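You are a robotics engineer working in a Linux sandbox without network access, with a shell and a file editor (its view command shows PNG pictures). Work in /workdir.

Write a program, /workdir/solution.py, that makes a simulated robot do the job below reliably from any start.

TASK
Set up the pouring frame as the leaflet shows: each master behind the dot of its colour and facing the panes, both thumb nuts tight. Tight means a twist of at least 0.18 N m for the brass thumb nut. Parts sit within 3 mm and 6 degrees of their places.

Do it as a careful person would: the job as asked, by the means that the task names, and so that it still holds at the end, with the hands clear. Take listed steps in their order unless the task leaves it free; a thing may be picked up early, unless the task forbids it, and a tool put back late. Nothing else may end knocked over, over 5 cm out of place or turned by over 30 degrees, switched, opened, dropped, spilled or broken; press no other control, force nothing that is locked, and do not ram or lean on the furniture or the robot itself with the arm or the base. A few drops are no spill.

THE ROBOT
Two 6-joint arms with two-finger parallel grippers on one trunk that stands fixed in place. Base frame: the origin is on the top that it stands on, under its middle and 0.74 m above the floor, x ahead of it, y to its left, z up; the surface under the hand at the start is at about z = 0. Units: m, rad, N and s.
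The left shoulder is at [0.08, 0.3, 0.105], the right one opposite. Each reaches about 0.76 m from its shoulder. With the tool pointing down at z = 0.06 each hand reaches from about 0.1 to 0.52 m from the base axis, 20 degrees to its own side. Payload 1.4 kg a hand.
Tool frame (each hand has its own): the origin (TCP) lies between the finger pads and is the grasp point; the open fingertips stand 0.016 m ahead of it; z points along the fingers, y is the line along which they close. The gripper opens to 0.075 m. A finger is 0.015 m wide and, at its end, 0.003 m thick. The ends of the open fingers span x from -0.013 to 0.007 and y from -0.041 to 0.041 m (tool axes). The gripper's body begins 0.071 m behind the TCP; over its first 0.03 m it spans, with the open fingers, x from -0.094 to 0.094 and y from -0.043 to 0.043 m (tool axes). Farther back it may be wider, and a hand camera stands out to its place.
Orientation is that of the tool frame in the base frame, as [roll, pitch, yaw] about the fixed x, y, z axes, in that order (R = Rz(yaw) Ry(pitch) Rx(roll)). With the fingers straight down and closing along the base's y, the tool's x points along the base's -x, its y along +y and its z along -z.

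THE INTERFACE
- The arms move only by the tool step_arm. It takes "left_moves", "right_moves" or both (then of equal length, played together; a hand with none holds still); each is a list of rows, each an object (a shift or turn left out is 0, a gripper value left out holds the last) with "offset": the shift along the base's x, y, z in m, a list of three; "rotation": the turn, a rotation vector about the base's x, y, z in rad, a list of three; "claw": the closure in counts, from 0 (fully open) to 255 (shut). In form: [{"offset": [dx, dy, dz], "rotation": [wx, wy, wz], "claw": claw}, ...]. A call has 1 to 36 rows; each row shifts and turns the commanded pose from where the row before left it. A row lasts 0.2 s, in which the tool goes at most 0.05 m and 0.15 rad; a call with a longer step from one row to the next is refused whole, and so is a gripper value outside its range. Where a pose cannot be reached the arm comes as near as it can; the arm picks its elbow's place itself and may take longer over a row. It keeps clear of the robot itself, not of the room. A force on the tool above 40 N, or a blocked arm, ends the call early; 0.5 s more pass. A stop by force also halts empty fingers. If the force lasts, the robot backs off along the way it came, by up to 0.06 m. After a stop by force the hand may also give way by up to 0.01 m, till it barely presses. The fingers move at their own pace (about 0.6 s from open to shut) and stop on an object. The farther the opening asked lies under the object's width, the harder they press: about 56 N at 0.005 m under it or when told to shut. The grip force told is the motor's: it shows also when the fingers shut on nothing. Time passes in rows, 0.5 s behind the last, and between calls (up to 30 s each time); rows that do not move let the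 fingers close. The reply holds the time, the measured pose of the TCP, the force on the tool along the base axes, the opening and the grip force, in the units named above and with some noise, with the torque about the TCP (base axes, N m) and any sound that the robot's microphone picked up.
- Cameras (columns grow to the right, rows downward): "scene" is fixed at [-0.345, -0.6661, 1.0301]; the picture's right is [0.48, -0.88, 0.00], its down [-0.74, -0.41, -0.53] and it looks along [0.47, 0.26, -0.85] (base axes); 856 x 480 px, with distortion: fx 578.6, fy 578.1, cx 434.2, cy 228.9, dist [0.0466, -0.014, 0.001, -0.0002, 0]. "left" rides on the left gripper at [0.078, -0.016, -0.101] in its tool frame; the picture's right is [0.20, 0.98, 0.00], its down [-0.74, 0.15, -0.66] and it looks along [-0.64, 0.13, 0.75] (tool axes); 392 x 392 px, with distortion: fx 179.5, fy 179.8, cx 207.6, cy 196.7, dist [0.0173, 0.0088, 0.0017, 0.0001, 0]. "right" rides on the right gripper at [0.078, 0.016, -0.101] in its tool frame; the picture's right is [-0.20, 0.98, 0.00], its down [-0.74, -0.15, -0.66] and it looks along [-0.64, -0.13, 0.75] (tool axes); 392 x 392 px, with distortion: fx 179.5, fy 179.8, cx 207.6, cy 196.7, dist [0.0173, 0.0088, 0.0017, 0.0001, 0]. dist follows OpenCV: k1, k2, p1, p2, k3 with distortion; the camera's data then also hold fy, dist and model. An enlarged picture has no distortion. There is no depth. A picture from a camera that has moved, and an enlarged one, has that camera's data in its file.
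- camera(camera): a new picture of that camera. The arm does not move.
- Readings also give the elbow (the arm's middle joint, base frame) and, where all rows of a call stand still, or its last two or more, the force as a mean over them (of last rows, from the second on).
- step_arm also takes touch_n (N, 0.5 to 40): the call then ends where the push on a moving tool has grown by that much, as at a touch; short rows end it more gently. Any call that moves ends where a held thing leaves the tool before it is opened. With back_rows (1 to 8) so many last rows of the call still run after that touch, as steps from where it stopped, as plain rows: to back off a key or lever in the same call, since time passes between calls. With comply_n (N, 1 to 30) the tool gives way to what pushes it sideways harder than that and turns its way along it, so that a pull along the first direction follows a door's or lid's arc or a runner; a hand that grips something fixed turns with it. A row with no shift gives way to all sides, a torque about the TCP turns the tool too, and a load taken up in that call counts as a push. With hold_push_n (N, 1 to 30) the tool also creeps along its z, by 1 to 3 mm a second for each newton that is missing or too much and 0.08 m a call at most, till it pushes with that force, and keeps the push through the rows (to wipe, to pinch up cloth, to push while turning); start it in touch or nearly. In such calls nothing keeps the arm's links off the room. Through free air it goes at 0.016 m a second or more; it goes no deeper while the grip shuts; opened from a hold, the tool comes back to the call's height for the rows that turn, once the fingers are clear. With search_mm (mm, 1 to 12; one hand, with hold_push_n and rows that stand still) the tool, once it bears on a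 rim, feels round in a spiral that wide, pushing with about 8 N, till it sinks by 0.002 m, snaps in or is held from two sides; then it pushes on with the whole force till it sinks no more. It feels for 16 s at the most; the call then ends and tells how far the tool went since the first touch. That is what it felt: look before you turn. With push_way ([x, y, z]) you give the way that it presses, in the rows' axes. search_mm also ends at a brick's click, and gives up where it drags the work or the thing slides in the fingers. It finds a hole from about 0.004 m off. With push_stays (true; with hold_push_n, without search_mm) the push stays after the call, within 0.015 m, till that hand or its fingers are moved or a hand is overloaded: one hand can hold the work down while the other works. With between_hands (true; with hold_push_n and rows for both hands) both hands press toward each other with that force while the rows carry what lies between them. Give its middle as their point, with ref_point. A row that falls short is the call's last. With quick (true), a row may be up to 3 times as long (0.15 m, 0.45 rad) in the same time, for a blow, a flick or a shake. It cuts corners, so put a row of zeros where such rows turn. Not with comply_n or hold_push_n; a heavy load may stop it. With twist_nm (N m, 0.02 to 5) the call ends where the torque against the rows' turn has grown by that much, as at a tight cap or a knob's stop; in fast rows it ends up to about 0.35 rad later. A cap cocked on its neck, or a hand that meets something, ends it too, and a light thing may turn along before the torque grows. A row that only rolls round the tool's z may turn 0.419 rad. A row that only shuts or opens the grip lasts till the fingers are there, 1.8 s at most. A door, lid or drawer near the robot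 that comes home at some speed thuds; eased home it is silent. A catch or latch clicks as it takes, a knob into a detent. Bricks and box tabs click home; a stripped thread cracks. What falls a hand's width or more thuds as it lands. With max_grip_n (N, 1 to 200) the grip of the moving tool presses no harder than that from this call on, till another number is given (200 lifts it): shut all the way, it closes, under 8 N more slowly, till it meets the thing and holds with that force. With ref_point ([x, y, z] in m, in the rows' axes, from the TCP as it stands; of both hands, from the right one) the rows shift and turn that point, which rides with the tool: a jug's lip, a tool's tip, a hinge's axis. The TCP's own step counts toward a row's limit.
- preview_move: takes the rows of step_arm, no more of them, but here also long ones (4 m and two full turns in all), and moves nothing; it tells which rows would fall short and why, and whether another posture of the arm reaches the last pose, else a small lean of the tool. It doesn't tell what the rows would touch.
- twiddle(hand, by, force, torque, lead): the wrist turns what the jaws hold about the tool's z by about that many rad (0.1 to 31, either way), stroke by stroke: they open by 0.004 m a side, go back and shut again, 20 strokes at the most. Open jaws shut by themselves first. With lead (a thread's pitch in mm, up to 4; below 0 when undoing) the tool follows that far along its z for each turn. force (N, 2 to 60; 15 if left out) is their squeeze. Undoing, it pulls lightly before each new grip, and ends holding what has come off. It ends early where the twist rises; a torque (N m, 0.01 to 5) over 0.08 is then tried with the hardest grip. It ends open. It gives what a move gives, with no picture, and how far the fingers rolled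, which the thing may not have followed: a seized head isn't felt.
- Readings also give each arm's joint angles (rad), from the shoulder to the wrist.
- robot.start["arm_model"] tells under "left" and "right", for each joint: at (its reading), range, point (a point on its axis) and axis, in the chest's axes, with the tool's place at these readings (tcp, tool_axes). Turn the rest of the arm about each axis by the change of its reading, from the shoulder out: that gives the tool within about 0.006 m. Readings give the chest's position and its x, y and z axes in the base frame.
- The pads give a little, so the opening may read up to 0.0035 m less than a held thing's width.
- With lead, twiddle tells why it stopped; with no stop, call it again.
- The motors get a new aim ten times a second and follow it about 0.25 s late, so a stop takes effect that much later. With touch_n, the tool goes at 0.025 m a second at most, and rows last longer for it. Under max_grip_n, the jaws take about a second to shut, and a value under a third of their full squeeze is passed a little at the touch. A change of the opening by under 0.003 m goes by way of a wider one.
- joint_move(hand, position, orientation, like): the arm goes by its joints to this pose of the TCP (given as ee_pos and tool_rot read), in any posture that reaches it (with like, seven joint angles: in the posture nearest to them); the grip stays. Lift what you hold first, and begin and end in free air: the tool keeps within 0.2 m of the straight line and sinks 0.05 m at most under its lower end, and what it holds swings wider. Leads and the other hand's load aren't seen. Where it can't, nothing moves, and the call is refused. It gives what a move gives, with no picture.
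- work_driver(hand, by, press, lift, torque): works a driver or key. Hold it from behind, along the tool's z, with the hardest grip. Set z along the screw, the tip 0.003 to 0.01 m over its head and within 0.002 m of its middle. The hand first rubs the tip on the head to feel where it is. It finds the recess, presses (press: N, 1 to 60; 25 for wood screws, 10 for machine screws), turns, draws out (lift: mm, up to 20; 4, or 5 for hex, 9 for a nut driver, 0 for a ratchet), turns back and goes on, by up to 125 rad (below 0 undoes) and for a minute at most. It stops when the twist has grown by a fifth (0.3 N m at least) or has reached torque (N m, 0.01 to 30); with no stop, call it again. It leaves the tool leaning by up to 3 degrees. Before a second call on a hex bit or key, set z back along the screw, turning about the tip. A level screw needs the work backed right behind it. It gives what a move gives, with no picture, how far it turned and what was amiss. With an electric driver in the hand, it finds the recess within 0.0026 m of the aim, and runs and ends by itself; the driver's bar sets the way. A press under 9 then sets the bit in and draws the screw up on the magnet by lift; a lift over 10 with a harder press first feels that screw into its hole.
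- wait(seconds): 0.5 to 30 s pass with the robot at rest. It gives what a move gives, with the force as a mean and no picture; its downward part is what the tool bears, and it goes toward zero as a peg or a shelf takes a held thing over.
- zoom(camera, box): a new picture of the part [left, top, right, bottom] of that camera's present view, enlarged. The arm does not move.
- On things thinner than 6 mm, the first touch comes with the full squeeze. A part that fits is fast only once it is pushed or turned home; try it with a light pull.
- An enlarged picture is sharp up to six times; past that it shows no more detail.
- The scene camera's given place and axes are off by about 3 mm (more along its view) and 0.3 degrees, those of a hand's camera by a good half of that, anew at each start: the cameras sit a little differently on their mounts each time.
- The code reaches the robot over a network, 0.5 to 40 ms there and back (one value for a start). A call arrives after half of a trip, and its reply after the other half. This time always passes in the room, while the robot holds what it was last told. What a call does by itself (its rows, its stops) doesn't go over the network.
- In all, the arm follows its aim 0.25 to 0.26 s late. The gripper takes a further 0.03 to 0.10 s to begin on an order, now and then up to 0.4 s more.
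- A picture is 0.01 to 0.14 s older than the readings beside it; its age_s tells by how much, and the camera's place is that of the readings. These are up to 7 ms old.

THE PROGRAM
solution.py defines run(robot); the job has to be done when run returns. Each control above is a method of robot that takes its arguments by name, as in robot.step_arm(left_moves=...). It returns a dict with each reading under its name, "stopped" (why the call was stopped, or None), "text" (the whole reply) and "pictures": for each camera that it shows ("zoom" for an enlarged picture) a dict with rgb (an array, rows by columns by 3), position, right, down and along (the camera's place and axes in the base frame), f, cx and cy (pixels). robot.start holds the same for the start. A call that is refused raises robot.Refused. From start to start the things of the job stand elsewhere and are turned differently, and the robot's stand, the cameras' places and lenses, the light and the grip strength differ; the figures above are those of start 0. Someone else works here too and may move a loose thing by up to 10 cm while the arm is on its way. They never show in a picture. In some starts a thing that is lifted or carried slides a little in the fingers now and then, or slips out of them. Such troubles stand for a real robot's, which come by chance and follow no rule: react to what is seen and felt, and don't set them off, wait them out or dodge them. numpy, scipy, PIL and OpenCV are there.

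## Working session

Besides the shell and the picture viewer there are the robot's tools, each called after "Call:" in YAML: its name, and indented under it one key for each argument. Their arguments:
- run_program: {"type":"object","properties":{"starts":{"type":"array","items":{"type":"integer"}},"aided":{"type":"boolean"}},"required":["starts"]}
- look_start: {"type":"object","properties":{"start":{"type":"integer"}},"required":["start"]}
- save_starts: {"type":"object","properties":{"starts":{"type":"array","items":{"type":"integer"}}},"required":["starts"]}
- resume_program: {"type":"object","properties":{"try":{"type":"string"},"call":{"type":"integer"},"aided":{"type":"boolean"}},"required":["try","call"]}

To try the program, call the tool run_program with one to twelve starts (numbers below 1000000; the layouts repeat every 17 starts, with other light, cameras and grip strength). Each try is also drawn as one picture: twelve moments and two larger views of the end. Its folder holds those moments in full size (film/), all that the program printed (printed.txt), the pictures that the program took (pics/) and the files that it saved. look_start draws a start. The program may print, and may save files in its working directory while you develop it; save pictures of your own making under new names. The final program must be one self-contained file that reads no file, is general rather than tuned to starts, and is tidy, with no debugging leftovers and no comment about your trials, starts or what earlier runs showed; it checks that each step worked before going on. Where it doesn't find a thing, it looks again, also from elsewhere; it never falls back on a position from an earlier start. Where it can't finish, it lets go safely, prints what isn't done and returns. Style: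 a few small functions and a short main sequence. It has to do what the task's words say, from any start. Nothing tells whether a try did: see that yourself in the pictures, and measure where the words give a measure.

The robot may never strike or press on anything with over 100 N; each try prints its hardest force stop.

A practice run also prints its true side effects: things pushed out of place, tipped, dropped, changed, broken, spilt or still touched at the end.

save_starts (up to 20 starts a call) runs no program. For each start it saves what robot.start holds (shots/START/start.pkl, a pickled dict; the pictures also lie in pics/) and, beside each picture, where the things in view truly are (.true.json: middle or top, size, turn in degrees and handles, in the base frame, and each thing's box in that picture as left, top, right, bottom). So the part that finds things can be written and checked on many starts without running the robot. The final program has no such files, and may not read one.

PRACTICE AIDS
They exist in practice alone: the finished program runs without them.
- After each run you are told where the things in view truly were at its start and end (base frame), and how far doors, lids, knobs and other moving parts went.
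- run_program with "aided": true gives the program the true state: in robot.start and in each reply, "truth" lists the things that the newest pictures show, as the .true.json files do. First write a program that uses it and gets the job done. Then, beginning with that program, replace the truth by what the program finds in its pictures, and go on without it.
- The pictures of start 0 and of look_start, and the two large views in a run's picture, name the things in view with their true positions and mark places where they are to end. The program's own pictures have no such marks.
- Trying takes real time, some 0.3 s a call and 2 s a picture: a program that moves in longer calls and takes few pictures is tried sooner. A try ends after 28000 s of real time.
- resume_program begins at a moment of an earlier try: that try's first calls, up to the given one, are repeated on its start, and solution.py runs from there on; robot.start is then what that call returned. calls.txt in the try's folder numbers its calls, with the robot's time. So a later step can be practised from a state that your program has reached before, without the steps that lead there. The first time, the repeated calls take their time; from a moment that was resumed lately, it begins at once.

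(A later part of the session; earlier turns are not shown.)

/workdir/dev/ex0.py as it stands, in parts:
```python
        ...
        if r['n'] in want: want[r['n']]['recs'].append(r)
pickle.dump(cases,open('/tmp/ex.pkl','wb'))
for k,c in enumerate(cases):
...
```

```bash
cd /workdir; ls -la runs/024_*/matches.pkl | awk '{print $5,$9}' | tr '\n' ' '; echo; sed -i "s/^pickle.dump(cases/cases=[c for c in cases if len(c['recs'])==4]; pickle.dump(cases/" dev/ex0.py; python3 dev/ex0.py | tail -n +13 | sed 's/\. / /g; s/  */ /g'
```

```text
81074983 runs/024_start0/matches.pkl 48610349 runs/024_start11/matches.pkl 67314201 runs/024_start12/matches.pkl 37641341 runs/024_start14/matches.pkl 28437660 runs/024_start15/matches.pkl 141636445 runs/024_start16/matches.pkl 260726679 runs/024_start3/matches.pkl 63850615 runs/024_start4/matches.pkl 191030897 runs/024_start5/matches.pkl 105904071 runs/024_start8/matches.pkl 70472626 runs/024_start9/matches.pkl 
12 12 divider 1 true [254 226 15.] 72 | in [254 228 12.] 103 | 0.47/z16/t115 0.68/z14/t104 0.91/z14/t108 0.94/z14/t107
13 12 divider 1 true [222 21 3.] 90 | in [225 25 7.] 84 | 0.82/z1/t90 0.73/z1/t90 0.65/z1/t90 0.63/z0/t90
14 12 divider 1 true [222 25 3.] 90 | in [230 29 -9.] 86 | 0.69/z-14/t85 0.39/z-5/t102 0.90/z-1/t89 0.94/z0/t90
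15 12 divider 0 true [222 25 3.] 90 | in [221 26 3.] 87 | 0.49/z-11/t85 0.70/z-1/t92 0.48/z1/t91 0.71/z-3/t91
16 12 divider 1 true [222 25 3.] 90 | in [225 26 3.] 89 | 0.88/z4/t91 0.97/z0/t91 0.90/z2/t90 0.83/z1/t89
17 16 silver 0 true [108 402 4.] 85 | in [292 164 19.] 43 | 0.30/z21/t45 0.15/z17/t52 0.54/z20/t44 0.00/z7/t52
18 16 silver 0 true [108 402 4.] 85 | in [292 164 18.] 45 | 0.34/z16/t51 0.16/z16/t54 0.38/z20/t44 0.26/z16/t56
19 16 gold 1 true [227 109 4.] 90 | in [223 118 8.] 90 | 0.95/z7/t90 0.88/z4/t95 0.90/z6/t90 0.91/z6/t90
20 16 copper 1 true [300 130 28.] 108 | in [284 140 31.] 110 | 0.84/z27/t106 0.66/z25/t107 0.82/z24/t106 0.68/z25/t106
21 3 divider 0 true [337 224 3.] 90 | in [ 402 -226 28.] 51 | 0.42/z33/t79 0.21/z25/t65 0.45/z25/t53 0.49/z28/t52
22 3 divider 0 true [337 224 3.] 90 | in [335 238 14.] 94 | 0.57/z15/t94 0.77/z11/t72 0.50/z7/t73 0.56/z11/t74
23 3 divider 1 true [337 224 3.] 90 | in [341 234 1.] 90 | 0.63/z7/t88 0.93/z4/t99 0.67/z1/t100 0.75/z2/t97
24 3 divider 1 true [334 119 19.] 90 | in [338 126 18.] 91 | 0.98/z18/t91 0.52/z16/t91 0.99/z16/t91 1.00/z15/t91
25 3 divider 0 true [334 119 19.] 90 | in [ 447 -218 27.] 117 | 0.16/z29/t113 0.39/z34/t126 0.24/z29/t117 0.25/z33/t118
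26 3 divider 1 true [334 119 19.] 90 | in [327 121 33.] 91 | 0.81/z33/t90 0.82/z29/t100 0.79/z23/t94 0.84/z22/t94
27 4 former 1 true [75 54 8.] 90 | in [81 54 7.] 90 | 0.87/z8/t90 0.93/z7/t90 0.88/z8/t90 0.91/z8/t90
28 4 gold 1 true [358 40 16.] 124 | in [371 36 14.] 121 | 0.90/z13/t123 0.84/z11/t122 0.83/z9/t123 0.00/z9/t123
29 4 copper 0 true [376 136 20.] 86 | in [385 147 16.] 86 | 0.89/z15/t85 0.57/z16/t108 0.40/z13/t107 0.52/z16/t107
30 4 copper 0 true [376 136 20.] 86 | in [382 146 20.] 86 | 0.59/z19/t97 0.65/z16/t120 0.60/z11/t116 0.66/z10/t116
31 4 copper 1 true [376 136 20.] 86 | in [379 148 25.] 76 | 0.73/z27/t85 0.66/z21/t74 0.78/z18/t75 0.66/z17/t78
32 5 former 1 true [148 149 8.] 90 | in [152 148 7.] 89 | 0.86/z6/t87 0.94/z7/t90 0.85/z6/t90 0.95/z6/t90
33 5 former 1 true [148 149 8.] 90 | in [152 148 7.] 90 | 0.83/z5/t86 0.96/z7/t90 0.86/z7/t90 0.93/z7/t90
34 5 former 1 true [148 149 8.] 90 | in [153 149 7.] 90 | 0.88/z6/t88 0.96/z8/t90 0.86/z7/t90 0.93/z6/t90
35 5 former 1 true [148 149 8.] 90 | in [151 148 6.] 90 | 0.93/z6/t90 0.94/z7/t90 0.89/z7/t90 0.94/z7/t90
36 5 divider 1 true [364 -8 12.] 103 | in [364 -12 10.] 98 | 0.72/z16/t109 0.86/z11/t99 0.95/z9/t104 0.76/z7/t103
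37 5 divider 0 true [104 278 3.] 90 | in [353 208 19.] 67 | 0.62/z11/t83 0.45/z2/t70 0.00/z-1/t79 0.15/z5/t81
38 5 divider 0 true [104 278 3.] 90 | in [259 146 34.] 118 | 0.36/z21/t99 0.47/z39/t109 0.55/z23/t111 0.55/z34/t113
39 5 divider 0 true [104 278 3.] 90 | in [319 250 11.] 83 | 0.30/z9/t62 0.49/z11/t84 0.59/z10/t84 0.40/z1/t87
40 5 divider 0 true [104 278 3.] 90 | in [256 128 12.] 73 | 0.47/z11/t78 0.71/z11/t68 0.23/z-2/t68 0.23/z4/t69
41 5 divider 0 true [104 278 3.] 90 | in [261 130 16.] 89 | 0.56/z15/t102 0.22/z9/t99 0.87/z13/t101 0.24/z10/t98
42 5 divider 0 true [104 278 3.] 90 | in [261 216 10.] 83 | 0.67/z14/t99 0.00/z9/t89 0.31/z13/t100 0.38/z13/t97
43 5 divider 0 true [104 278 3.] 90 | in [ 417 -135 50.] 113 | 0.26/z48/t122 0.19/z49/t127 0.14/z52/t115 0.19/z54/t114
44 5 divider 0 true [104 278 3.] 90 | in [ 499 -216 36.] 43 | 0.34/z35/t49 0.33/z35/t29 0.57/z38/t41 0.28/z28/t39
45 5 divider 0 true [104 278 3.] 90 | in [257 133 33.] 77 | 0.66/z17/t84 0.07/z17/t96 0.62/z17/t86 0.36/z15/t93
46 8 former 1 true [294 150 24.] 90 | in [281 148 24.] 89 | 0.85/z23/t89 0.87/z24/t90 0.83/z24/t90 0.93/z24/t90
47 8 former 1 true [385 -14 8.] 90 | in [372 -15 10.] 91 | 0.78/z5/t91 0.89/z8/t91 0.87/z9/t90 0.70/z8/t90
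48 8 former 1 true [290 215 24.] 90 | in [276 211 27.] 92 | 0.95/z24/t89 0.95/z24/t90 0.93/z24/t90 0.92/z25/t90
49 9 silver 0 true [ 225 -371 18.] 85 | in [ 242 -368 21.] 87 | 0.74/z20/t82 0.51/z19/t95 0.50/z19/t81 0.57/z20/t84
50 9 copper 1 true [ 314 -205 4.] 86 | in [ 313 -207 7.] 82 | 0.94/z3/t85 0.90/z2/t85 0.91/z3/t85 0.88/z2/t86
```

```bash
cd /workdir; wc -l dev/[a-k]_*.py; cat dev/k_main.py
```

```text
  194 dev/a_geom.py
  133 dev/b_vision.py
  123 dev/c_shapes.py
   94 dev/d_kin.py
  131 dev/e_arm.py
  215 dev/f_sight.py
  171 dev/g_plan.py
  222 dev/h_hands.py
  390 dev/i_find.py
  184 dev/k_main.py
 1857 total


# ---------------------------------------------------------------- the job

ATTEMPTS, SEARCHES, MOVES = 8, 2, 40


def leaflet(room):
    """The parts in the leaflet's order, each with its seats on the frame."""
    yield "former", [shift(0, y * MM, 9 * MM) for y in CELLS]
    for colour, y in zip(room.dots, CELLS):
        yield colour, [shift(0, y * MM, 22 * MM)]
    yield "divider", [flat(0, y * MM, np.pi / 2, 6 * MM) for y in WALLS]
    yield "pane", [shift(x * MM, 0, DECK * MM) for x in GROOVES]
    yield "plate", [shift(z=PILLAR_TOP * MM)]
    yield "nut", [shift(0, y * MM, THREAD_TOP * MM) for y in STUDS]


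def open_steps(room):
    """The parts that the frame still lacks, each with its free places."""
    steps = [(name, [Place(room.frame, seat, KINDS[name].sink) for seat in seats]) for name, seats in leaflet(room)]
    return [(name, list(filter(room.is_free, places))) for name, places in steps if any(map(room.is_free, places))]


def free_homes(room, part):
    """The empty places on the part's board; a master's hole takes it turned any way."""
    homes = [t.home for t in room.things if isinstance(t, Part) and t.home and part.home and t.home.holder is part.home.holder]
    return [Place(home.holder, home.seat @ flat(0, 0, yaw * DEG), home.sink) for home in homes if room.is_free(home)
            for yaw in (range(0, 180, 20) if part.name in MASTERS else [0])]


def bare_spots(room, part):
    """Spots in the middle of the table that are seen to have room for the part."""
    arm = room.nearest_arm(part.pose[:3, 3])
    look_at(room, arm, MIDDLE)
    view, reach = arm.view(), int((norm(part.shape.points - part.shape.middle, axis=1).max() + 0.02) / CELL)
    table = from_above(view, arm.eye, table_tints(view, arm.eye), [TABLE_TINT], 0)
    bare = cv2.erode(cv2.medianBlur(table.astype(np.float32), 3), np.ones((2 * reach + 1,) * 2)) > 0.4
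    return sorted(GROUND[::8, ::8][bare[::8, ::8]], key=lambda spot: norm(spot - MIDDLE))[:120 + 60 * room.attempt]


def stop_overs(room, part):
    """Places to set a part down between two grips, in groups: on its board, and on the table in each way it can lie."""
    yield free_homes(room, part)
    tilts = [tilt for tilt in part.kind.rests if -100 < tilt - tilt_of(part.pose) / DEG < 45 and tilt < 180]
    spots = bare_spots(room, part) if tilts else []
    for tilt in tilts:
        yield [Place(None, flat(*spot[:2], yaw_of(room.frame.pose) + 2.4 * k * part.fallen) @ part.shape.resting(0, 0, 0, tilt), 0.0)
               for k, spot in zip(range(60 if part.fallen else len(spots)), itertools.cycle(spots))]


def detour(room, part, takes, places):
    """The best stop-over, with the costs of the grips to it; where none leads on to a place, the most upright one.

    A stop-over on its side may lead on by way of an upright one."""
    kind, leading, others, upright = part.kind, [], [], []
    for stops in filter(None, stop_overs(room, part)):
        tilt = tilt_of(stops[0].pose)
        ways, goals = (kind.rescues, places + upright[:36]) if tilt > DEG else (kind.grips, places)
        onward = np.min([give_costs(room, part, goal, ways) + 10 * (goal not in places) for goal in goals], 0)
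        for k, stop in enumerate(itertools.takewhile(lambda _: len(leading) < 10, stops)):
            further = take_costs(room, part, stop.pose, kind.turns, ways, onward).min()
            costs = give_costs(room, part, stop, part.grips, takes) if np.isfinite(further) or k < 16 else np.inf
            upright += [stop] * bool(np.isfinite(further) and tilt < DEG and not kind.round and (stop.holder or k % 6 == 0))
            if np.isfinite(costs).any():
                others.append((costs + 100 * tilt, stop))
                leading += [(costs + further, stop)] * int(np.isfinite(further))
        if leading:
            break
    if not (leading or others and part.fallen):
        raise Trouble("no hand can bring the %s to its place" % part.name)
    return min(leading or others, key=lambda option: option[0].min())


def next_move(room, parts, places):
    """Matches parts to places, a fallen part first, and gives the best move: (part, place, arm, grip)."""
    parts = [part for part in parts if part.fallen][:1] or parts
    ways = parts[0].grips
    takes = np.array([take_costs(room, part, part.ground @ part.anchor, part.approaches, ways) for part in parts])
    usable = np.where(np.isfinite(takes).any(0), 0, np.inf)
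    gives = np.array([give_costs(room, parts[0], place, ways, usable) for place in places])
    least = np.minimum((takes[:, None] + gives[None]).min((2, 3)), 99)
    i, j = min(zip(*linear_sum_assignment(least)), key=lambda pair: least[pair])
    costs, place = takes[i] + gives[j], places[j]
    if np.isinf(costs.min()):
        i = takes.min((1, 2)).argmin()
        costs, place = detour(room, parts[i], takes[i], places)
    a, g = np.unravel_index(costs.argmin(), costs.shape)
    return parts[i], place, room.arms[a], ways[g]


def confirm(room, arm, part):
    """Checks that a part stands where it was put."""
    if not (is_seen(room, arm, part, 5 * MM) or is_seen_from_above(room, arm, part)):
        part.lose()
        raise Trouble("the %s is not where it was put" % part.name)


def fit_next(room):
    """Moves the next part to a free place, or to a stop-over; one that does not stand true in the frame is set anew."""
    for name, places in open_steps(room)[:1]:
        parts = [part for part in room.named(name) if part.known and part.holder is not room.frame]
        if not parts:
            raise Missing("a %s is not found" % name)
        for _ in range(3):
            part, place, arm, grip = next_move(room, parts, places)
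            pick(room, arm, part, grip)
            put_in(room, arm, place)
            confirm(room, arm, part)
            if part.holder is not room.frame or name in ("plate", "nut") or part.stands_true():
                break
            part.anchor, parts, places = part.seat, [part], [place]


def empty_hands(room):
    """Lifts the hands clear, and takes what they still hold back to where it came from."""
    for arm in room.arms:
        arm.follow(room.clear_above(arm, arm.pose, 0.0, arm.width), pace=0.008, trust=0.0)
        if arm.load:
            put_in(room, arm, arm.load.haunts[0])


def persist(room, step, *args):
    """Does a step; after a trouble, empties the hands, looks again for what is in doubt, and tries in another posture."""
    searches = 0
    for room.attempt in range(ATTEMPTS):
        try:
            if room.attempt:
                empty_hands(room)
            if room.attempt and room.dots:
                look_again(room)
            step(room, *args)
            break
        except Trouble as trouble:
            searches += isinstance(trouble, Missing)
            if room.attempt == ATTEMPTS - 1 or searches == SEARCHES:
                raise
            print("Trying again, as %s." % trouble)
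            for arm in room.arms:
                arm.mishaps.append(arm.q)
    for arm in room.arms:
        arm.mishaps.clear()


def assemble(room):
    for _ in range(MOVES):
        if not open_steps(room):
            return
        persist(room, fit_next)
    raise Trouble("the parts do not come to stand in their places")


def set_down(room):
    """Lowers what a hand still holds until it rests, lets it go, and parks the arms."""
    for arm in room.arms:
        if arm.load:
            lower(arm, shift(z=-act(arm.load.pose, arm.load.shape.points)[:, 2].min()) @ arm.load.pose)
            let_go(arm, arm.width + JAW_ROOM)
    park(room, room.arms)


def stand_clear(room):
    for step in (empty_hands, set_down):
        try:
            step(room)
        except Trouble as trouble:
            print("The hands could not be cleared as planned, as %s." % trouble)


def run(robot):
    room = Room(robot)
    try:
        for arm in room.arms:
            wake(arm)
        persist(room, get_bearings)
        persist(room, survey)
        assemble(room)
        for nut in room.named("nut"):
            persist(room, tighten, nut)
        print("The pouring frame is set up.")
    except Trouble as trouble:
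        lacking = ["%d x %s" % (len(places), name) for name, places in open_steps(room)] + ["master colours"] * (not room.dots)
        print("Stopped, as %s. Not done: %s." % (trouble, ", ".join(lacking + ["tightening the nuts"])))
    stand_clear(room)
```

```bash
cd /workdir; cat dev/h_hands.py
```

```text
# ---------------------------------------------------------------- picking and placing

RAISED = np.array([0, -0.1, 1.45, 1.2, 0, 0])
JAW_ROOM, LET_GO = 14 * MM, 8 * MM
HOPS = [(0, 0), (0, 0), (0, 2), (0, -2), (1.3, 0), (-1.3, 0), (0, 4), (0, -4), (0, 6), (0, -6)]


def wake(arm):
    """Lifts the hand away from the table and parks it; on the way, measures how its camera sits."""
    arm.glide(shift(z=0.03) @ arm.pose)
    views = []
    for goal in (RAISED, PARKED[arm.name]):
        arm.follow(np.linspace(arm.q, goal, 30)[1:])
        views.append(arm.view(act(arm.pose, OPEN_FINGERS.points), 8 * MM))
    find_mount(arm, views)


def move(room, arm, goal):
    """Goes through free air to the joint angles."""
    for _ in range(3):
        if arm.follow(*room.route(arm, goal)):
            return
        if arm.reply["stopped"] and not arm.fell_short:
            break
        if norm(offset(arm.read, forward(goal)[0])[3:]) < 0.02:
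            return
    raise Trouble("the %s arm was stopped on its way" % arm.name)


def park(room, arms):
    for arm in arms:
        if np.abs(arm.q - PARKED[arm.name]).max() > 0.15:
            move(room, arm, PARKED[arm.name])


def travel(room, arm, goal):
    park(room, [room.other_arm(arm)])
    move(room, arm, goal)


def turn_costs(room, arm, part, T, turns, tools, rise, width, margin):
    """What each turn of each tool pose on a part at T costs; one that is askew costs more."""
    return room.costs(arm, T @ turns[:, None] @ tools, rise, width, part, margin) + 100 * (1 - turns[:, 2, 2:3])


def grip_costs(room, part, T, turns, ways, rise, spare, costs):
    """Adds to the costs, for each arm and each grip of a part at T, what its best turn costs."""
    tools, widths, own = (np.array(column) for column in zip(*ways))
    costs = costs + np.tile(own / 2, (len(room.arms), 1))
    for (k, arm), width in itertools.product(enumerate(room.arms), set(widths)):
        alike = (widths == width) & np.isfinite(costs[k])
        if alike.any():
            costs[k, alike] += turn_costs(room, arm, part, T, turns, tools[alike], rise, width + spare, room.margin).min(0)
    return costs


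def take_costs(room, part, T, turns, ways, costs=0.0):
    return grip_costs(room, part, T, turns, ways, 0.025, JAW_ROOM, costs)


def give_costs(room, part, place, ways, costs=0.0):
    return grip_costs(room, part, place.pose, part.turns_for(place), ways, place.sink + 0.008, LET_GO, costs)


def best_turn(room, arm, part, T, turns, tool, rise, width):
    costs = turn_costs(room, arm, part, T, turns, tool, rise, width, BRUSHING)
    if np.isinf(costs.min()):
        raise Trouble("there is no room for the hand at the %s" % part.name)
    return turns[costs.argmin()]


def pick(room, arm, part, grip):
    held, width, _ = grip
    opening = width + JAW_ROOM
    tool = best_turn(room, arm, part, part.pose, part.approaches, held, 0.025, opening) @ held
    over = act(part.pose, part.shape.points)[:, 2].max() - act(part.pose @ tool, (0, 0, 16 * MM))[2] + 8 * MM
    arm.set_jaws(opening)
    travel(room, arm, room.clear_above(arm, part.pose @ tool, over + 0.025, opening))
    for again in (False, True):
        locate(room, arm, part, again)
        arm.settle(shift(z=over) @ part.pose @ tool)
    part.haunts, part.rescued = [Place(part.holder, part.anchor, 11 * MM if part.holder else 0.0)], part.fallen
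    arrived = arm.settle(shift(z=2 * MM * part.fallen) @ part.pose @ tool)
    if part.fallen:
        arm.glide(shift(z=-2 * MM) @ part.pose @ tool, pace=0.002, trust=0.0)
    slide = in_plane(arm.pose @ PINCH, arm.pose @ inv(tool), part.pose)
    if not (arrived and arm.shut_on(width)):
        let_go(arm, opening)
        part.lose()
        raise Trouble("the fingers missed the %s" % part.name)
    arm.load, part.slack = part, part.kind.slack + spread(2, 0.5) * part.fallen
    part.put(slide @ inv(held), arm)
    arm.glide(shift(z=16 * MM) @ arm.pose, pace=0.006)
    arm.follow(room.clear_above(arm, arm.pose, 0.01, arm.width), pace=0.02)
    locate_load(room, arm)
    sag = act(arm.pose @ slide @ inv(held) - part.pose, part.shape.middle)[2]
    if part.shape is PLATE and sag > 4.5 * MM and not part.rescued and lower(arm, part.haunts[0].pose):
        release(arm, part.haunts[0])
        raise Trouble("the plate had slid to the fingertips")


def lower(arm, goal, enough=5 * MM, beyond=7 * MM):
    """Pushes the load gently down, aiming so far beyond its goal, and wriggles and rocks it where it catches;
    False if it does not get near enough."""
    held = inv(arm.load.seat)
    wriggle, left = 0, (arm.pose - goal @ held)[2, 3]
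    while wriggle < 4:
        before, lead = left, shift(z=max(left - (9 + wriggle) * MM, -beyond)) @ goal
        circle = [nudge(lead, wriggle * np.array([np.cos(a) * DEG * 0.8, 0, 0, np.cos(a) * 1.5 * MM, np.sin(a) * 1.5 * MM, 0]))
                  for a in np.arange(9 if wriggle else 0) * np.pi / 4]
        arm.follow(arm.truth.joints(np.array(circle + [lead]) @ held), pace=0.003, trust=0.0)
        left = (arm.pose - goal @ held)[2, 3]
        if norm((arm.load.pose - goal)[:2, 3]) > 4.2 * MM:
            break
        if left < enough and before - left < 2 * MM:
            return True
        wriggle = 0 if before - left > 5 * MM or left < 1.5 * MM else wriggle + 1
    return False


def check_former(room, arm, place):
    """Checks that the former under a master's place still stands in its hole."""
    for former in room.named("former"):
        if former.holder is room.frame is place.holder and norm((former.anchor - place.seat)[:2, 3]) < 6 * MM:
            if not is_seen(room, arm, former, 0.0):
                former.lose()
                raise Trouble("a former may be out of its hole")


def put_in(room, arm, place):
    """Takes the load to the place and seats it; where it catches on the rim, looks closer and tries a little to the side."""
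    part = arm.load
    turned = best_turn(room, arm, part, place.pose, part.turns_for(place), inv(part.seat), place.sink + 0.008, arm.width + LET_GO)
    travel(room, arm, room.clear_above(arm, place.pose @ turned @ inv(part.seat), place.sink + 0.02, arm.width))
    part.haunts = [part.haunts[0], place]
    depth = (min(0.5 * place.sink, 6 * MM) + 8 * MM * tilt_of(turned), 4 * MM) if place.holder else ()
    across = (turned @ inv(part.seat))[:3, 1] * (MM, MM, 0)
    for hop, (x, y) in enumerate(HOPS):
        aim = shift(*(x * across + y * np.cross(UP, across))) @ turned
        if hop and part.name in MASTERS:
            check_former(room, arm, place)
        if place.holder and not part.kind.round and (hop or part.rescued or part.shape is PANE):
            watch_load(room, arm, place.holder)
        for height in (9 * MM, 3 * MM + 0.03 * place.sink):
            if place.holder:
                sight(room, arm, place.holder)
            locate_load(room, arm)
            arm.settle(shift(z=place.sink + height) @ place.pose @ aim @ inv(part.seat), 0.7 * MM)
        if lower(arm, place.pose @ aim, *depth):
            return release(arm, place, yaw_of(turned))
        arm.glide(shift(z=1.15 * place.sink + 14 * MM) @ place.pose @ aim @ inv(part.seat), pace=0.006, trust=0.0)
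    raise Trouble("the %s does not go in" % part.name)


def release(arm, place, yaw=0.0):
    part, released = arm.load, arm.load.pose
    part.put(place.seat @ flat(0, 0, yaw), place.holder)
    part.haunts, part.met = [place], SURE
    part.seen_at(released if place.holder else part.pose)
    let_go(arm, arm.width + 2 * MM + LET_GO)


def let_go(arm, opening):
    arm.load = None
    arm.set_jaws(opening)
    arm.glide(shift(z=30 * MM) @ arm.pose, pace=0.008, trust=0.0)


# ---------------------------------------------------------------- turning the nuts

TWIST, PROOF_TWIST = 0.22, 0.28


def widest_stroke(room, nut):
    """The arm and the tool poses on the nut that make the best clockwise stroke."""
    strokes, turns = [], nut.kind.turns[::-1]
    for arm, (tool, width, cost) in itertools.product(room.arms, nut.kind.grips):
        costs = room.costs(arm, nut.pose @ turns @ tool, 0.02, width + JAW_ROOM, nut, room.margin)
        for first, count in itertools.product(range(len(turns)), range(4, 14)):
            steps = np.arange(first, first + count) % len(turns)
            strokes.append((count / (1 + 0.3 * costs[steps].max() + 3 * cost), arm, turns[steps] @ tool))
    merit, arm, tools = max(strokes, key=lambda stroke: stroke[0])
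    if merit == 0:
        raise Trouble("there is no room to turn the nut")
    return arm, tools


def stroke(arm, nut, tools, pace, twist):
    """Grips, turns under a light push, opens and swings back; gives how far it turned if the twist ended it, else None."""
    arm.settle(nut.pose @ tools[0], 1.5 * MM)
    if not arm.shut_on(nut.kind.grips[0][1]):
        let_go(arm, nut.kind.grips[0][1] + JAW_ROOM)
        raise Trouble("the fingers missed the nut")
    arm.follow(arm.truth.joints(shift(z=-4 * MM) @ nut.pose @ tools[1:]), pace, trust=0.0, twist_nm=twist)
    resisted = "torque" in (arm.reply["stopped"] or "")
    angles = norm(offset(nut.pose @ tools, arm.pose)[:, :3], axis=1)
    arm.set_jaws(nut.kind.grips[0][1] + JAW_ROOM)
    arm.follow(arm.truth.joints(nut.pose @ tools[angles.argmin()::-1]), trust=0.0)
    return angles[0] if resisted else None


def tighten(room, nut):
    """Turns the nut down till a slow stroke meets the proof twist almost at once, and the nut is seen on the plate."""
    nut.put(shift(0, nut.anchor[1, 3], (PLATE_TOP + 1.5) * MM), room.frame)
    arm, tools = widest_stroke(room, nut)
    arm.set_jaws(nut.kind.grips[0][1] + JAW_ROOM)
    travel(room, arm, room.clear_above(arm, nut.pose @ tools[0], 0.035, arm.width))
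    sight(room, arm, room.frame)
    arm.settle(shift(z=20 * MM) @ nut.pose @ tools[0])
    ended = None
    for _ in range(400 // len(tools)):
        proving = ended is not None
        sight(room, arm, room.frame)
        ended = stroke(arm, nut, tools, *((0.012, PROOF_TWIST) if proving else (0.04, TWIST)))
        if proving and ended is not None and ended < 30 * DEG:
            nut.tight = height_error(room, arm, nut) < 1 * MM
            break
    let_go(arm, arm.width)
    if not nut.tight:
        raise Trouble("the nut does not come tight on the plate")
```

```bash
cd /workdir; cat dev/i_find.py
```

```text
# ---------------------------------------------------------------- finding things

CELL = 3 * MM
GROUND = np.mgrid[-0.03:0.64:CELL, -0.88:0.58:CELL, 0:1].transpose(1, 2, 3, 0)[:, :, 0]
MIDDLE = np.array([0.24, 0.0, 0.0])
SURVEY = [np.array([x, y, 0]) for y in (-0.02, -0.3, -0.58, 0.24, 0.48) for x in (0.42, 0.17)]
TABLE_TINT, WOOD, BLUE, GREY = (0, 0, -0.2), (0.32, -0.16, 0.15), (-0.46, 0.62, -0.7), (0.14, 0.15, -0.25)
SLAB_TINTS = {"frame": GREY, "plate": BLUE, "master board": WOOD, "divider board": WOOD, "pane board": WOOD}
DOT_TINTS = {"silver": (0.16, 0.11, 0.5), "gold": (0.33, -0.6, 0.15), "copper": (0.63, -0.32, 0), "teal": (-0.65, 0.07, 0)}
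MASTER_TINTS = {"silver": (0.17, 0.03, 0), "gold": (0.36, -0.93, 0), "copper": (0.74, -0.57, 0), "teal": (-0.6, 0.03, 0)}


def tints(rgb):
    """Red and blue against green, and lightness, as logarithms."""
    red, green, blue = np.moveaxis(np.log(rgb.astype(np.float32) + 8), -1, 0)
    return np.stack([red - green, blue - green, (red + green + blue) / 3], -1)


def table_tints(view, eye):
    """The picture's tints, with the green table's as zero."""
    tint = tints(view.rgb)
    uv = view.pixels(act(inv(eye), GROUND))
    seen = view.read(tint, uv)[view.inside(uv)]
    green = seen[(seen[:, 0] < -0.03) & (seen[:, 0] + seen[:, 1] < -0.17) & (seen[:, 2] > 4.2)]
    return tint - (np.median(green, 0) if len(green) > 500 else np.float32([-0.13, -0.13, 5]))


def from_above(view, eye, tint, colours, z):
    """A map of where the colours show at that height."""
    uv = view.pixels(act(inv(eye), GROUND + UP * z))
    alike = np.max([np.exp(-0.5 * (((tint - colour) / (0.12, 0.12, 0.6)) ** 2).sum(-1)) for colour in colours], 0)
    return view.read(np.minimum(2 * alike, 1).astype(np.float32), uv) * view.inside(uv)


def slab_guesses(view, eye, tint, thing):
    """Places where a rectangle of the thing's size and colour shows; for the frame, with its row of dots."""
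    half = thing.shape.solids[0].points.max(0)
    slab = from_above(view, eye, tint, [SLAB_TINTS[thing.name]], half[2])
    dots = from_above(view, eye, tint, [DOT_TINTS[name] for name in ("gold", "copper", "teal")], half[2])
    table = from_above(view, eye, tint, [TABLE_TINT], 0)
    patch, yaws, scores = np.mgrid[-48:49, -48:49].transpose(1, 2, 0) * CELL, np.arange(-90, 90, 4) * DEG, []
    for yaw in yaws:
        local = np.abs(patch @ turn(UP * yaw)[:2, :2])
        beyond = (local - half[:2]).max(-1)
        inner, rim = beyond < 0, (beyond > 3 * MM) & (beyond < 15 * MM)
        scores.append(cv2.filter2D(slab, -1, inner / inner.sum() - rim / rim.sum(), borderType=cv2.BORDER_CONSTANT))
        scores[-1] *= cv2.filter2D(table, -1, rim / rim.sum()) > 0.55
        if thing.name == "frame":
            spots = np.hypot(local[..., 0] + DOTS * MM, np.abs(local[..., 1] - 50 * MM) - 25 * MM) < 5 * MM
            scores[-1] *= np.minimum(cv2.filter2D(dots, -1, 8 * spots / spots.sum()), 1.5)
    best = np.max(scores, 0)
    peaks = np.argwhere((best == cv2.dilate(best, np.ones((21, 21)))) & (best > 0.25))
    return [flat(*GROUND[i, j, :2], yaws[np.argmax([s[i, j] for s in scores])])
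            for i, j in sorted(peaks, key=lambda ij: -best[tuple(ij)])[:3]]


def shows_colour_of(name, tint):
    """Which pixels have about the colour of that part."""
    red, blue, light = np.moveaxis(tint, -1, 0)
    if name in ("silver", "divider"):
        return (red > 0.07) & (blue > -0.05) & (blue < 0.35) & (light > -0.8)
    if name == "teal":
        return (red < -0.3) & (blue < 0.3)
    if name == "copper":
        return (red > 0.5) & (blue < -0.3)
    return (blue < -0.4) & (red > 0.05) & (red < -0.9 * blue)


def colour_patches(room, view, eye, tint, part):
    """A map of where the part's colour shows, other than on known parts; for a lost part, where it stands out."""
    patches = shows_colour_of(part.name, tint)
    if part.near is not None:
        patches &= norm((tints(view.rgb) - tints(cv2.medianBlur(view.rgb, 41))) * (1, 1, 0.6), axis=2) > 0.13
    patches = cv2.dilate(patches.astype(np.uint8), np.ones((3, 3)))
    for thing in room.others():
        points = act(inv(eye) @ thing.pose, thing.shape.points)
        if thing.sure and thing.name not in (*SLAB_TINTS, "pane") and points[:, 2].min() > 0.05:
            hull = cv2.convexHull(view.pixels(points).round().astype(np.int32))
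            cv2.polylines(cv2.fillConvexPoly(patches, hull, 0), [hull], True, 0, 4)
    return patches


def part_guesses(room, view, eye, tint, part):
    """Places where a small patch of the part's colour shows on the table or the plate; for a lost part, on any slab."""
    _, _, stats, centres = cv2.connectedComponentsWithStats(colour_patches(room, view, eye, tint, part))
    green, guesses = from_above(view, eye, tint, [TABLE_TINT], 0) > 0.9, []
    for ray, area in zip(view.rays(centres[1:]) @ eye[:3, :3].T, stats[1:, 4]):
        depth = (8 * MM - eye[2, 3]) / min(ray[2], -0.01)
        spot = eye[:3, 3] + ray * depth
        if not 8 * MM < np.sqrt(area) * depth / view.f < 55 * MM:
            continue
        if part.near is None and any(t.name != "plate" for t in room.slabs_under(spot, 5 * MM)):
            continue
        if room.slabs_under(spot, 30 * MM) or green[norm(GROUND - spot, axis=2) < 40 * MM].sum() * CELL ** 2 > 0.0029:
            guesses += [flat(*(spot + ray * floor / ray[2])[:2], 0, floor) for floor in room.floors(spot)]
    if part.near is None:
        return guesses
    guesses.sort(key=lambda guess: norm(guess[:3, 3] - part.near))
    return [g for g in guesses if not room.slabs_under(g[:3, 3], 0)][:8] + [g for g in guesses if room.slabs_under(g[:3, 3], 0)][:6]


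def is_on_table(room, T):
    """Whether that place lies within the outline of the large green patches seen so far."""
    green = cv2.morphologyEx((room.green > 0).astype(np.uint8), cv2.MORPH_OPEN, np.ones((7, 7)))
    patches = cv2.findContours(green, cv2.RETR_EXTERNAL, cv2.CHAIN_APPROX_SIMPLE)[0]
    large = [patch for patch in patches if cv2.contourArea(patch) * CELL ** 2 > 0.025]
    i, j = (T[:2, 3] - GROUND[0, 0, :2]) / CELL
    return bool(large) and cv2.pointPolygonTest(cv2.convexHull(np.vstack(large)), (j, i), False) > 0


def credit(view, eye, thing, T):
    """How far to believe a match: less where much of the thing is out of sight, or where a part lacks its colour."""
    C, bare = inv(eye) @ T, copy.copy(view)
    uv, bare.screens = view.samples(thing.shape, C)[1], []
    seen = view.inside(view.pixels(act(C, thing.shape.skin))).mean() * len(uv) / (len(bare.samples(thing.shape, C)[1]) + 1)
    if thing.name in SLAB_TINTS or not len(uv):
        return min(1, 1.5 * seen)
    coloured = cv2.dilate(shows_colour_of(thing.name, table_tints(view, eye)).astype(np.float32), np.ones((7, 7)))
    return min(1, 1.5 * seen, 2 * view.read(coloured, uv[None]).mean())


def leaning(T):
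    """Two groups of poses for a plate that has come to lean, lengthwise or sideways, where it would lie flat at T."""
    return [[shift(z=-act(U, PLATE.points)[:, 2].min()) @ U for yaw in (0, -3, 3)
             for U in swung(T @ flat(0, 0, yaw * DEG), T[:3, 3], axis, np.outer((1, -1), tilts).ravel())]
            for axis, tilts in ((T[:3, 0], (30, 22, 15, 9, 4)), (T[:3, 1], (45, 30, 15)))]


def stances(thing, guess):
    """The ways in which a thing may lie at a guessed place, in groups of like poses; a lost part may lean on something."""
    spot, lost = guess[:3, 3], thing.near is not None
    if thing.name in SLAB_TINTS:
        halves = [swung(guess, spot, UP, half + np.array([0, -2.5, 2.5, -5, 5])) for half in (0, 180)]
        return ([half for half in halves if not (lost and thing.known) or half[0][:3, 0] @ thing.pose[:3, 0] >= 0]
                + leaning(guess) * (lost and thing.shape is PLATE))
    tilts = {*thing.kind.rests, 50} if thing.kind.round else thing.kind.rests
    groups = [[(tilt, 0)] for tilt in sorted(tilts) if lost or tilt <= 90]
    if lost:
        groups += [[(tilt, 0) for tilt in (28, 68, 145)]] if thing.kind.round else [
            [(tilt, roll) for tilt in (45, 68, 90, 115)] for roll in (0, 45, 90, 135)]
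    return [[T for tilt, roll in group
             for T in swung(thing.shape.resting(*spot, tilt, roll), spot, UP, range(0, 360, 12) if tilt % 180 or not thing.kind.round else [0])]
            for group in groups]


def recognise(room, camera, guess, things):
    """Enlarges a guessed place, tries each thing there, the plainest ways first, and takes note of the best match."""
    ways = sorted([(thing, starts) for thing in things for starts in stances(thing, guess)], key=lambda way: len(way[1]))
    view, tries = camera.view(np.vstack([act(T, thing.shape.points) for thing, starts in ways for T in starts]), 15 * MM), []
    for thing, starts in ways if view else ():
        upright, shape = tilt_of(starts[0]) < 20 * DEG, thing.shape.joined(room.riders(thing))
        if len(starts) <= 5 or max((met for met, _, _ in tries), default=0) < (SURE if thing.near is None else 0.9):
            doubt = lying_doubt(shape, starts[0], 4, 8) + seen_from(camera.pose, starts[0], camera.doubt) / 2
            reach = 15 * MM if thing.name in SLAB_TINTS and upright else np.clip(shape.length / 2.6, 9 * MM, 31 * MM)
            T, _, met = match(camera, shape, starts, doubt if upright else loose_doubt(shape, 7, 6), reach,
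                              room.screens(thing, starts[0]), [view])
            tries.append((met * credit(view, camera.eye, thing, T), thing.name, level(T, guess[2, 3]) if upright else T))
    if tries:
        take_note(room, *max(tries, key=lambda attempt: attempt[0]))


def take_note(room, met, name, T):
    """Keeps a match where it betters what is known; two boards can't be in one place."""
    rivals = [t for t in room.named(name) if t.holder is None]
    close = [t for t in room.others() if norm((t.pose - T)[:2, 3]) < (55 if name in BOARDS else 15) * MM]
    thing = min([t for t in rivals if t in close] or rivals, key=lambda t: t.met)
    clashes = [t for t in close if t is not thing and t.holder is None and (t.name in BOARDS) == (name in BOARDS) and t.name != "plate"]
    if met > max(thing.met, LIKELY, *(t.met for t in clashes)):
        for other in clashes:
            other.lose()
        thing.put(T)
        thing.met = met


def scan(room, camera, wanted):
    """Searches one wide picture for the wanted things that are not yet sure."""
    view, eye = camera.view(), camera.eye
    tint = table_tints(view, eye)
    room.green += (from_above(view, eye, tint, [TABLE_TINT], 0) > 0.9) - from_above(view, eye, tint, [WOOD], 0).round()
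    for thing in [t for t in wanted if t.name in SLAB_TINTS and not t.sure]:
        for guess in slab_guesses(view, eye, tint, thing):
            taken = any(t.met > 0.9 and t.name != "plate" for t in room.slabs_under(guess[:3, 3], 5 * MM))
            if not taken and (thing is room.frame or is_on_table(room, guess)):
                recognise(room, camera, guess, [thing])
    parts = list({t.name: t for t in wanted if t.name not in SLAB_TINTS and not t.sure}.values())
    for guess in part_guesses(room, view, eye, tint, parts[0]) if parts else ():
        if not all(t.sure for t in wanted) and is_on_table(room, guess):
            recognise(room, camera, guess, parts)


def lookouts(room, arm, points, ways=(-UP,)):
    """Joint angles, well clear of everything, at which the hand camera sees the points past the fingers; the best first."""
    points = np.atleast_2d(points)
    bearing = np.arctan2(*(points.mean(0) - BASES[arm.name])[1::-1])
    q = np.random.default_rng(0).uniform([bearing - 1, -0.9, 0.6, 0.4, -1, -1.8], [bearing + 1, 1.0, 2.2, 1.35, 1, 1.8], (20000, 6))
    T = arm.truth.tool(q)
    eye = T @ arm.mount
    seen, ray = act(inv(eye), points), points.mean(0) - eye[:, :3, 3]
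    far, hidden = norm(ray, axis=1), (np.abs(seen[..., :2] / seen[..., 2:] - (0, -0.6)) > (0.95, 0.42)).any(2).mean(1)
    cost = 4 * (1 - seen.mean(1) @ unit((0, -0.4, 1)) / far) + 3 * (1 - np.inner(ray, ways).max(1) / far)
    cost += 20 * (far - 0.36) ** 2 + hidden
    order = [k for k in cost.argsort() if T[k, 2, 3] > 0.17 and leeway(q[k]) > 0.15][:500]
    gaps, behind = room.gaps(arm, q[order], FULLY_OPEN)
    return q[order][(gaps.min(1) > 0.03) & (behind < -0.02)]


def look_at(room, arm, point, ways=(-UP,)):
    for q in lookouts(room, arm, point, ways)[:1]:
        travel(room, arm, q)


def examine(room, part):
    """Measures a fallen part from four sides, as it may lean on something; forgets it where that doesn't bear it out."""
    shape, arm, T, mets = part.shape, room.nearest_arm(part.pose[:3, 3]), part.pose, []
    doubt = loose_doubt(shape, 9, 7)
    for side in ((1, 0), (-1, 0), (0, 1), (0, -1)):
        middle = act(T, shape.middle)
        look_at(room, arm, middle, [unit((*side, -1.7))])
        swings = swung(T, middle, T[:3, 1], (0, -12, 12, -24, 24) if len(mets) < 2 else (0,))
        seen, info, met = match(arm, shape, swings, doubt, 12 * MM, room.screens(part))
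        if met > SEEN:
            T, doubt = seen, inv(inv(doubt) + info) + loose_doubt(shape, 2, 1.2)
        mets.append(met)
    low = act(T, shape.points)[:, 2].min()
    drop = min((low - floor for floor in room.floors(act(T, shape.middle))), key=abs)
    part.met = float(sorted(mets)[-2] > LIKELY and low > -6 * MM)
    part.put(shift(z=-drop if abs(drop) < 3 * MM else max(-low, 0)) @ T if part.met else None)


def find(room, wanted):
    """Looks for things from one place after another, first near where they were lost, till all are sure."""
    near = wanted[0].near
    spots = SURVEY if near is None else sorted(SURVEY + [near] + [near + 0.1 * unit(MIDDLE - near)], key=lambda spot: norm(spot - near))
    for rank, spot in itertools.product((0, 25), spots):
        if all(t.met >= (LIKELY if rank else SURE) for t in wanted):
            break
        arm, seats = room.nearest_arm(spot), [t.seat for t in wanted]
        for q in lookouts(room, arm, spot)[rank + 4 * room.attempt:][:1]:
            travel(room, arm, q)
            scan(room, arm, wanted)
        if rank:
            scan(room, room.scene, wanted)
        for thing, seat in zip(wanted, seats):
            if thing.known and thing.fallen and thing.seat is not seat:
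                examine(room, thing)


def is_seen_from_above(room, arm, part):
    """Looks from up to four sides whether a part is where it should be."""
    for q in lookouts(room, arm, part.pose[:3, 3])[:80:20]:
        travel(room, arm, q)
        if is_seen(room, arm, part, 5 * MM):
            return True
    return False


def watch_load(room, arm, thing):
    """Measures with the other hand how a part held over the thing has slid, which the holding hand sees poorly."""
    sight(room, arm, thing)
    part, other, hand = arm.load, room.other_arm(arm), inv(thing.pose) @ arm.pose
    ways, anchor, best = [unit(side * arm.pose[:3, 1] - 0.5 * UP) for side in (1, -1)], part.anchor, 0.65
    for q in lookouts(room, other, act(part.pose, part.shape.middle) - 0.04 * UP, ways)[:12:3]:
        move(room, other, q)
        if is_sighted(room, other, thing):
            pinch, guess = thing.pose @ hand @ PINCH, thing.pose @ hand @ anchor
            doubt = seen_from(pinch, guess, spread((0.7, 4, 0.4), (4, 0.8, 4)) + part.slack * part.rescued)
            swings = [T for step in np.outer((0, -5 * MM, 5 * MM), np.cross(pinch[:3, 1], UP))
                      for T in swung(shift(*step) @ guess, pinch[:3, 3], pinch[:3, 1], range(-12, 13, 2))]
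            T, _, met = match(other, part.shape, swings, doubt, 0, room.screens(part) + arm.screens(),
                              [other.view(act(guess, part.shape.points), 20 * MM)])
            if met > best:
                best = met
                part.put(in_plane(pinch, guess, T) @ anchor, arm)
        if best > 0.85:
            break
    park(room, [other])


def is_in_a_haunt(room, part):
    """Looks whether a lost part has stayed in, or slid into, a place on its board or on the frame."""
    while part.haunts:
        place = part.haunts.pop()
        if place.holder:
            part.put(place.seat, place.holder)
            if is_seen_from_above(room, room.nearest_arm(part.pose[:3, 3]), part):
                return True
            part.put(None)
    return False


def check_frame(room):
    """Looks whether the masters, and the formers without one, still stand in the frame."""
    for part in room.things[::-1]:
        if part.holder is room.frame and part.name in ("former", *MASTERS):
            bare = room.is_free(Place(room.frame, shift(z=13 * MM) @ part.anchor, 0.0))
            if bare and not is_seen_from_above(room, room.nearest_arm(part.pose[:3, 3]), part):
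                part.lose()


def find_lost(room):
    """Finds anew the frame and the boards that are in doubt, and the parts that are lost; gives what it looked for."""
    lost = [thing for thing in room.things if thing.holder is None and thing.met < LIKELY]
    for thing in lost:
        if not isinstance(thing, Part) or not is_in_a_haunt(room, thing) and thing.kind.rests:
            find(room, [thing])
    return lost


def look_again(room):
    """Finds what is lost; where a part may have fallen on the open frame, also what it has knocked out."""
    lost = [thing for thing in find_lost(room) if thing.near is not None and (not thing.known or thing.fallen)]
    if room.named("plate")[0].holder is None and any(room.frame in room.slabs_under(thing.near, 0.06) for thing in lost):
        check_frame(room)
        find_lost(room)


def calibrate(room, arm):
    """Sights the frame in several postures, as unlike as can be."""
    frame, corners = room.frame, act(room.frame.anchor, FRAME.boxes[0])
    taken = [lookouts(room, arm, corners)[0]]
    while len(arm.truth.sightings) < 6 and len(taken) < 12:
        travel(room, arm, taken[-1])
        if not arm.truth.sightings:
            anchor, frame.met = frame.anchor, 0.0
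            scan(room, arm, [frame])
            if frame.met:
                arm.truth.learn(arm.q, anchor @ inv(frame.pose) @ arm.pose, spread(4, 25))
            frame.put(anchor)
        is_sighted(room, arm, frame)
        choices = lookouts(room, arm, corners)[:80]
        taken.append(choices[norm((choices[:, None] - taken) * (2, 2, 2, 2, 1.5, 0.7), axis=2).min(1).argmax()])
    frame.met = 1.0


def recentre(room):
    """Corrects the frame's place so that, measured from it, the arms stand where they are known to."""
    left, right = (arm.truth.stand[:3, 3] for arm in room.arms)
    change = shift(BASES["left"][0]) @ inv(flat(*(left + right)[:2] / 2, np.arctan2(*(left - right)[:2] * (-1, 1))))
    room.frame.put(change @ room.frame.anchor)
    for arm in room.arms:
        arm.truth.sightings = [(q, change @ T, weight) for q, T, weight in arm.truth.sightings]
        arm.truth.refit()


def colours_on(room, thing, patches, colours):
    """Which of the four colours each of four patches on the thing has; turns the thing about where only that fits."""
    arm = room.nearest_arm(thing.pose[:3, 3])
    for q in lookouts(room, arm, act(thing.pose, thing.shape.boxes[0]))[:40:5]:
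        travel(room, arm, q)
        view = is_sighted(room, arm, thing) and arm.view(act(thing.pose, thing.shape.points), 30 * MM)
        for half in (np.eye(4), flat(0, 0, np.pi)) if view else ():
            uv = view.pixels(act(inv(arm.eye) @ thing.pose @ half, patches))
            seen = np.median(view.read(table_tints(view, arm.eye), uv), 1)
            unlike = norm((seen[:, None] - list(colours.values())) * (1, 0.6, 0.1), axis=2)
            order = linear_sum_assignment(unlike)[1]
            if unlike[range(4), order].max() < 0.3:
                thing.put(thing.anchor @ half)
                return [list(colours)[k] for k in order]
    thing.mistrust()
    raise Trouble("the colours on the %s are not clear" % thing.name)


def get_bearings(room):
    """Finds the frame, and measures the arms and the fixed camera against it."""
    scan(room, room.scene, [room.frame])
    find(room, [room.frame])
    if not room.frame.known:
        raise Trouble("the frame is not found")
    for arm in room.arms[::-1]:
        calibrate(room, arm)
    recentre(room)
    T, _, met = match(room.scene, FRAME, [room.frame.anchor], spread((0.3, 0.3, 1), (10, 10, 0.5)), 25 * MM)
    if met > LIKELY:
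        room.scene.wide.T = room.frame.anchor @ inv(level(T)) @ room.scene.pose


def survey(room):
    """Finds the other things, and the colours of the frame's dots and of the masters."""
    find(room, [t for t in room.things if t.holder is None])
    for board in BOARDS:
        if not room.named(board)[0].known:
            raise Trouble("the %s is not found" % board)
    room.back = max(act(t.pose, t.shape.points)[:, 0].max() for t in room.others() if t.name in SLAB_TINTS) + 0.02
    room.dots = colours_on(room, room.frame, np.array([ring(3, DECK, DOTS, y) for y in CELLS]), DOT_TINTS)
    board, seats = room.named("master board")[0], [room.named(name)[0].seat for name in MASTERS]
    hoops = np.array([act(seat, slab(disc(10.4, 28.7), 0.7)) for seat in seats])
    for name, seat in zip(colours_on(room, board, hoops, MASTER_TINTS), seats):
        room.named(name)[0].lodge(seat, board)
```

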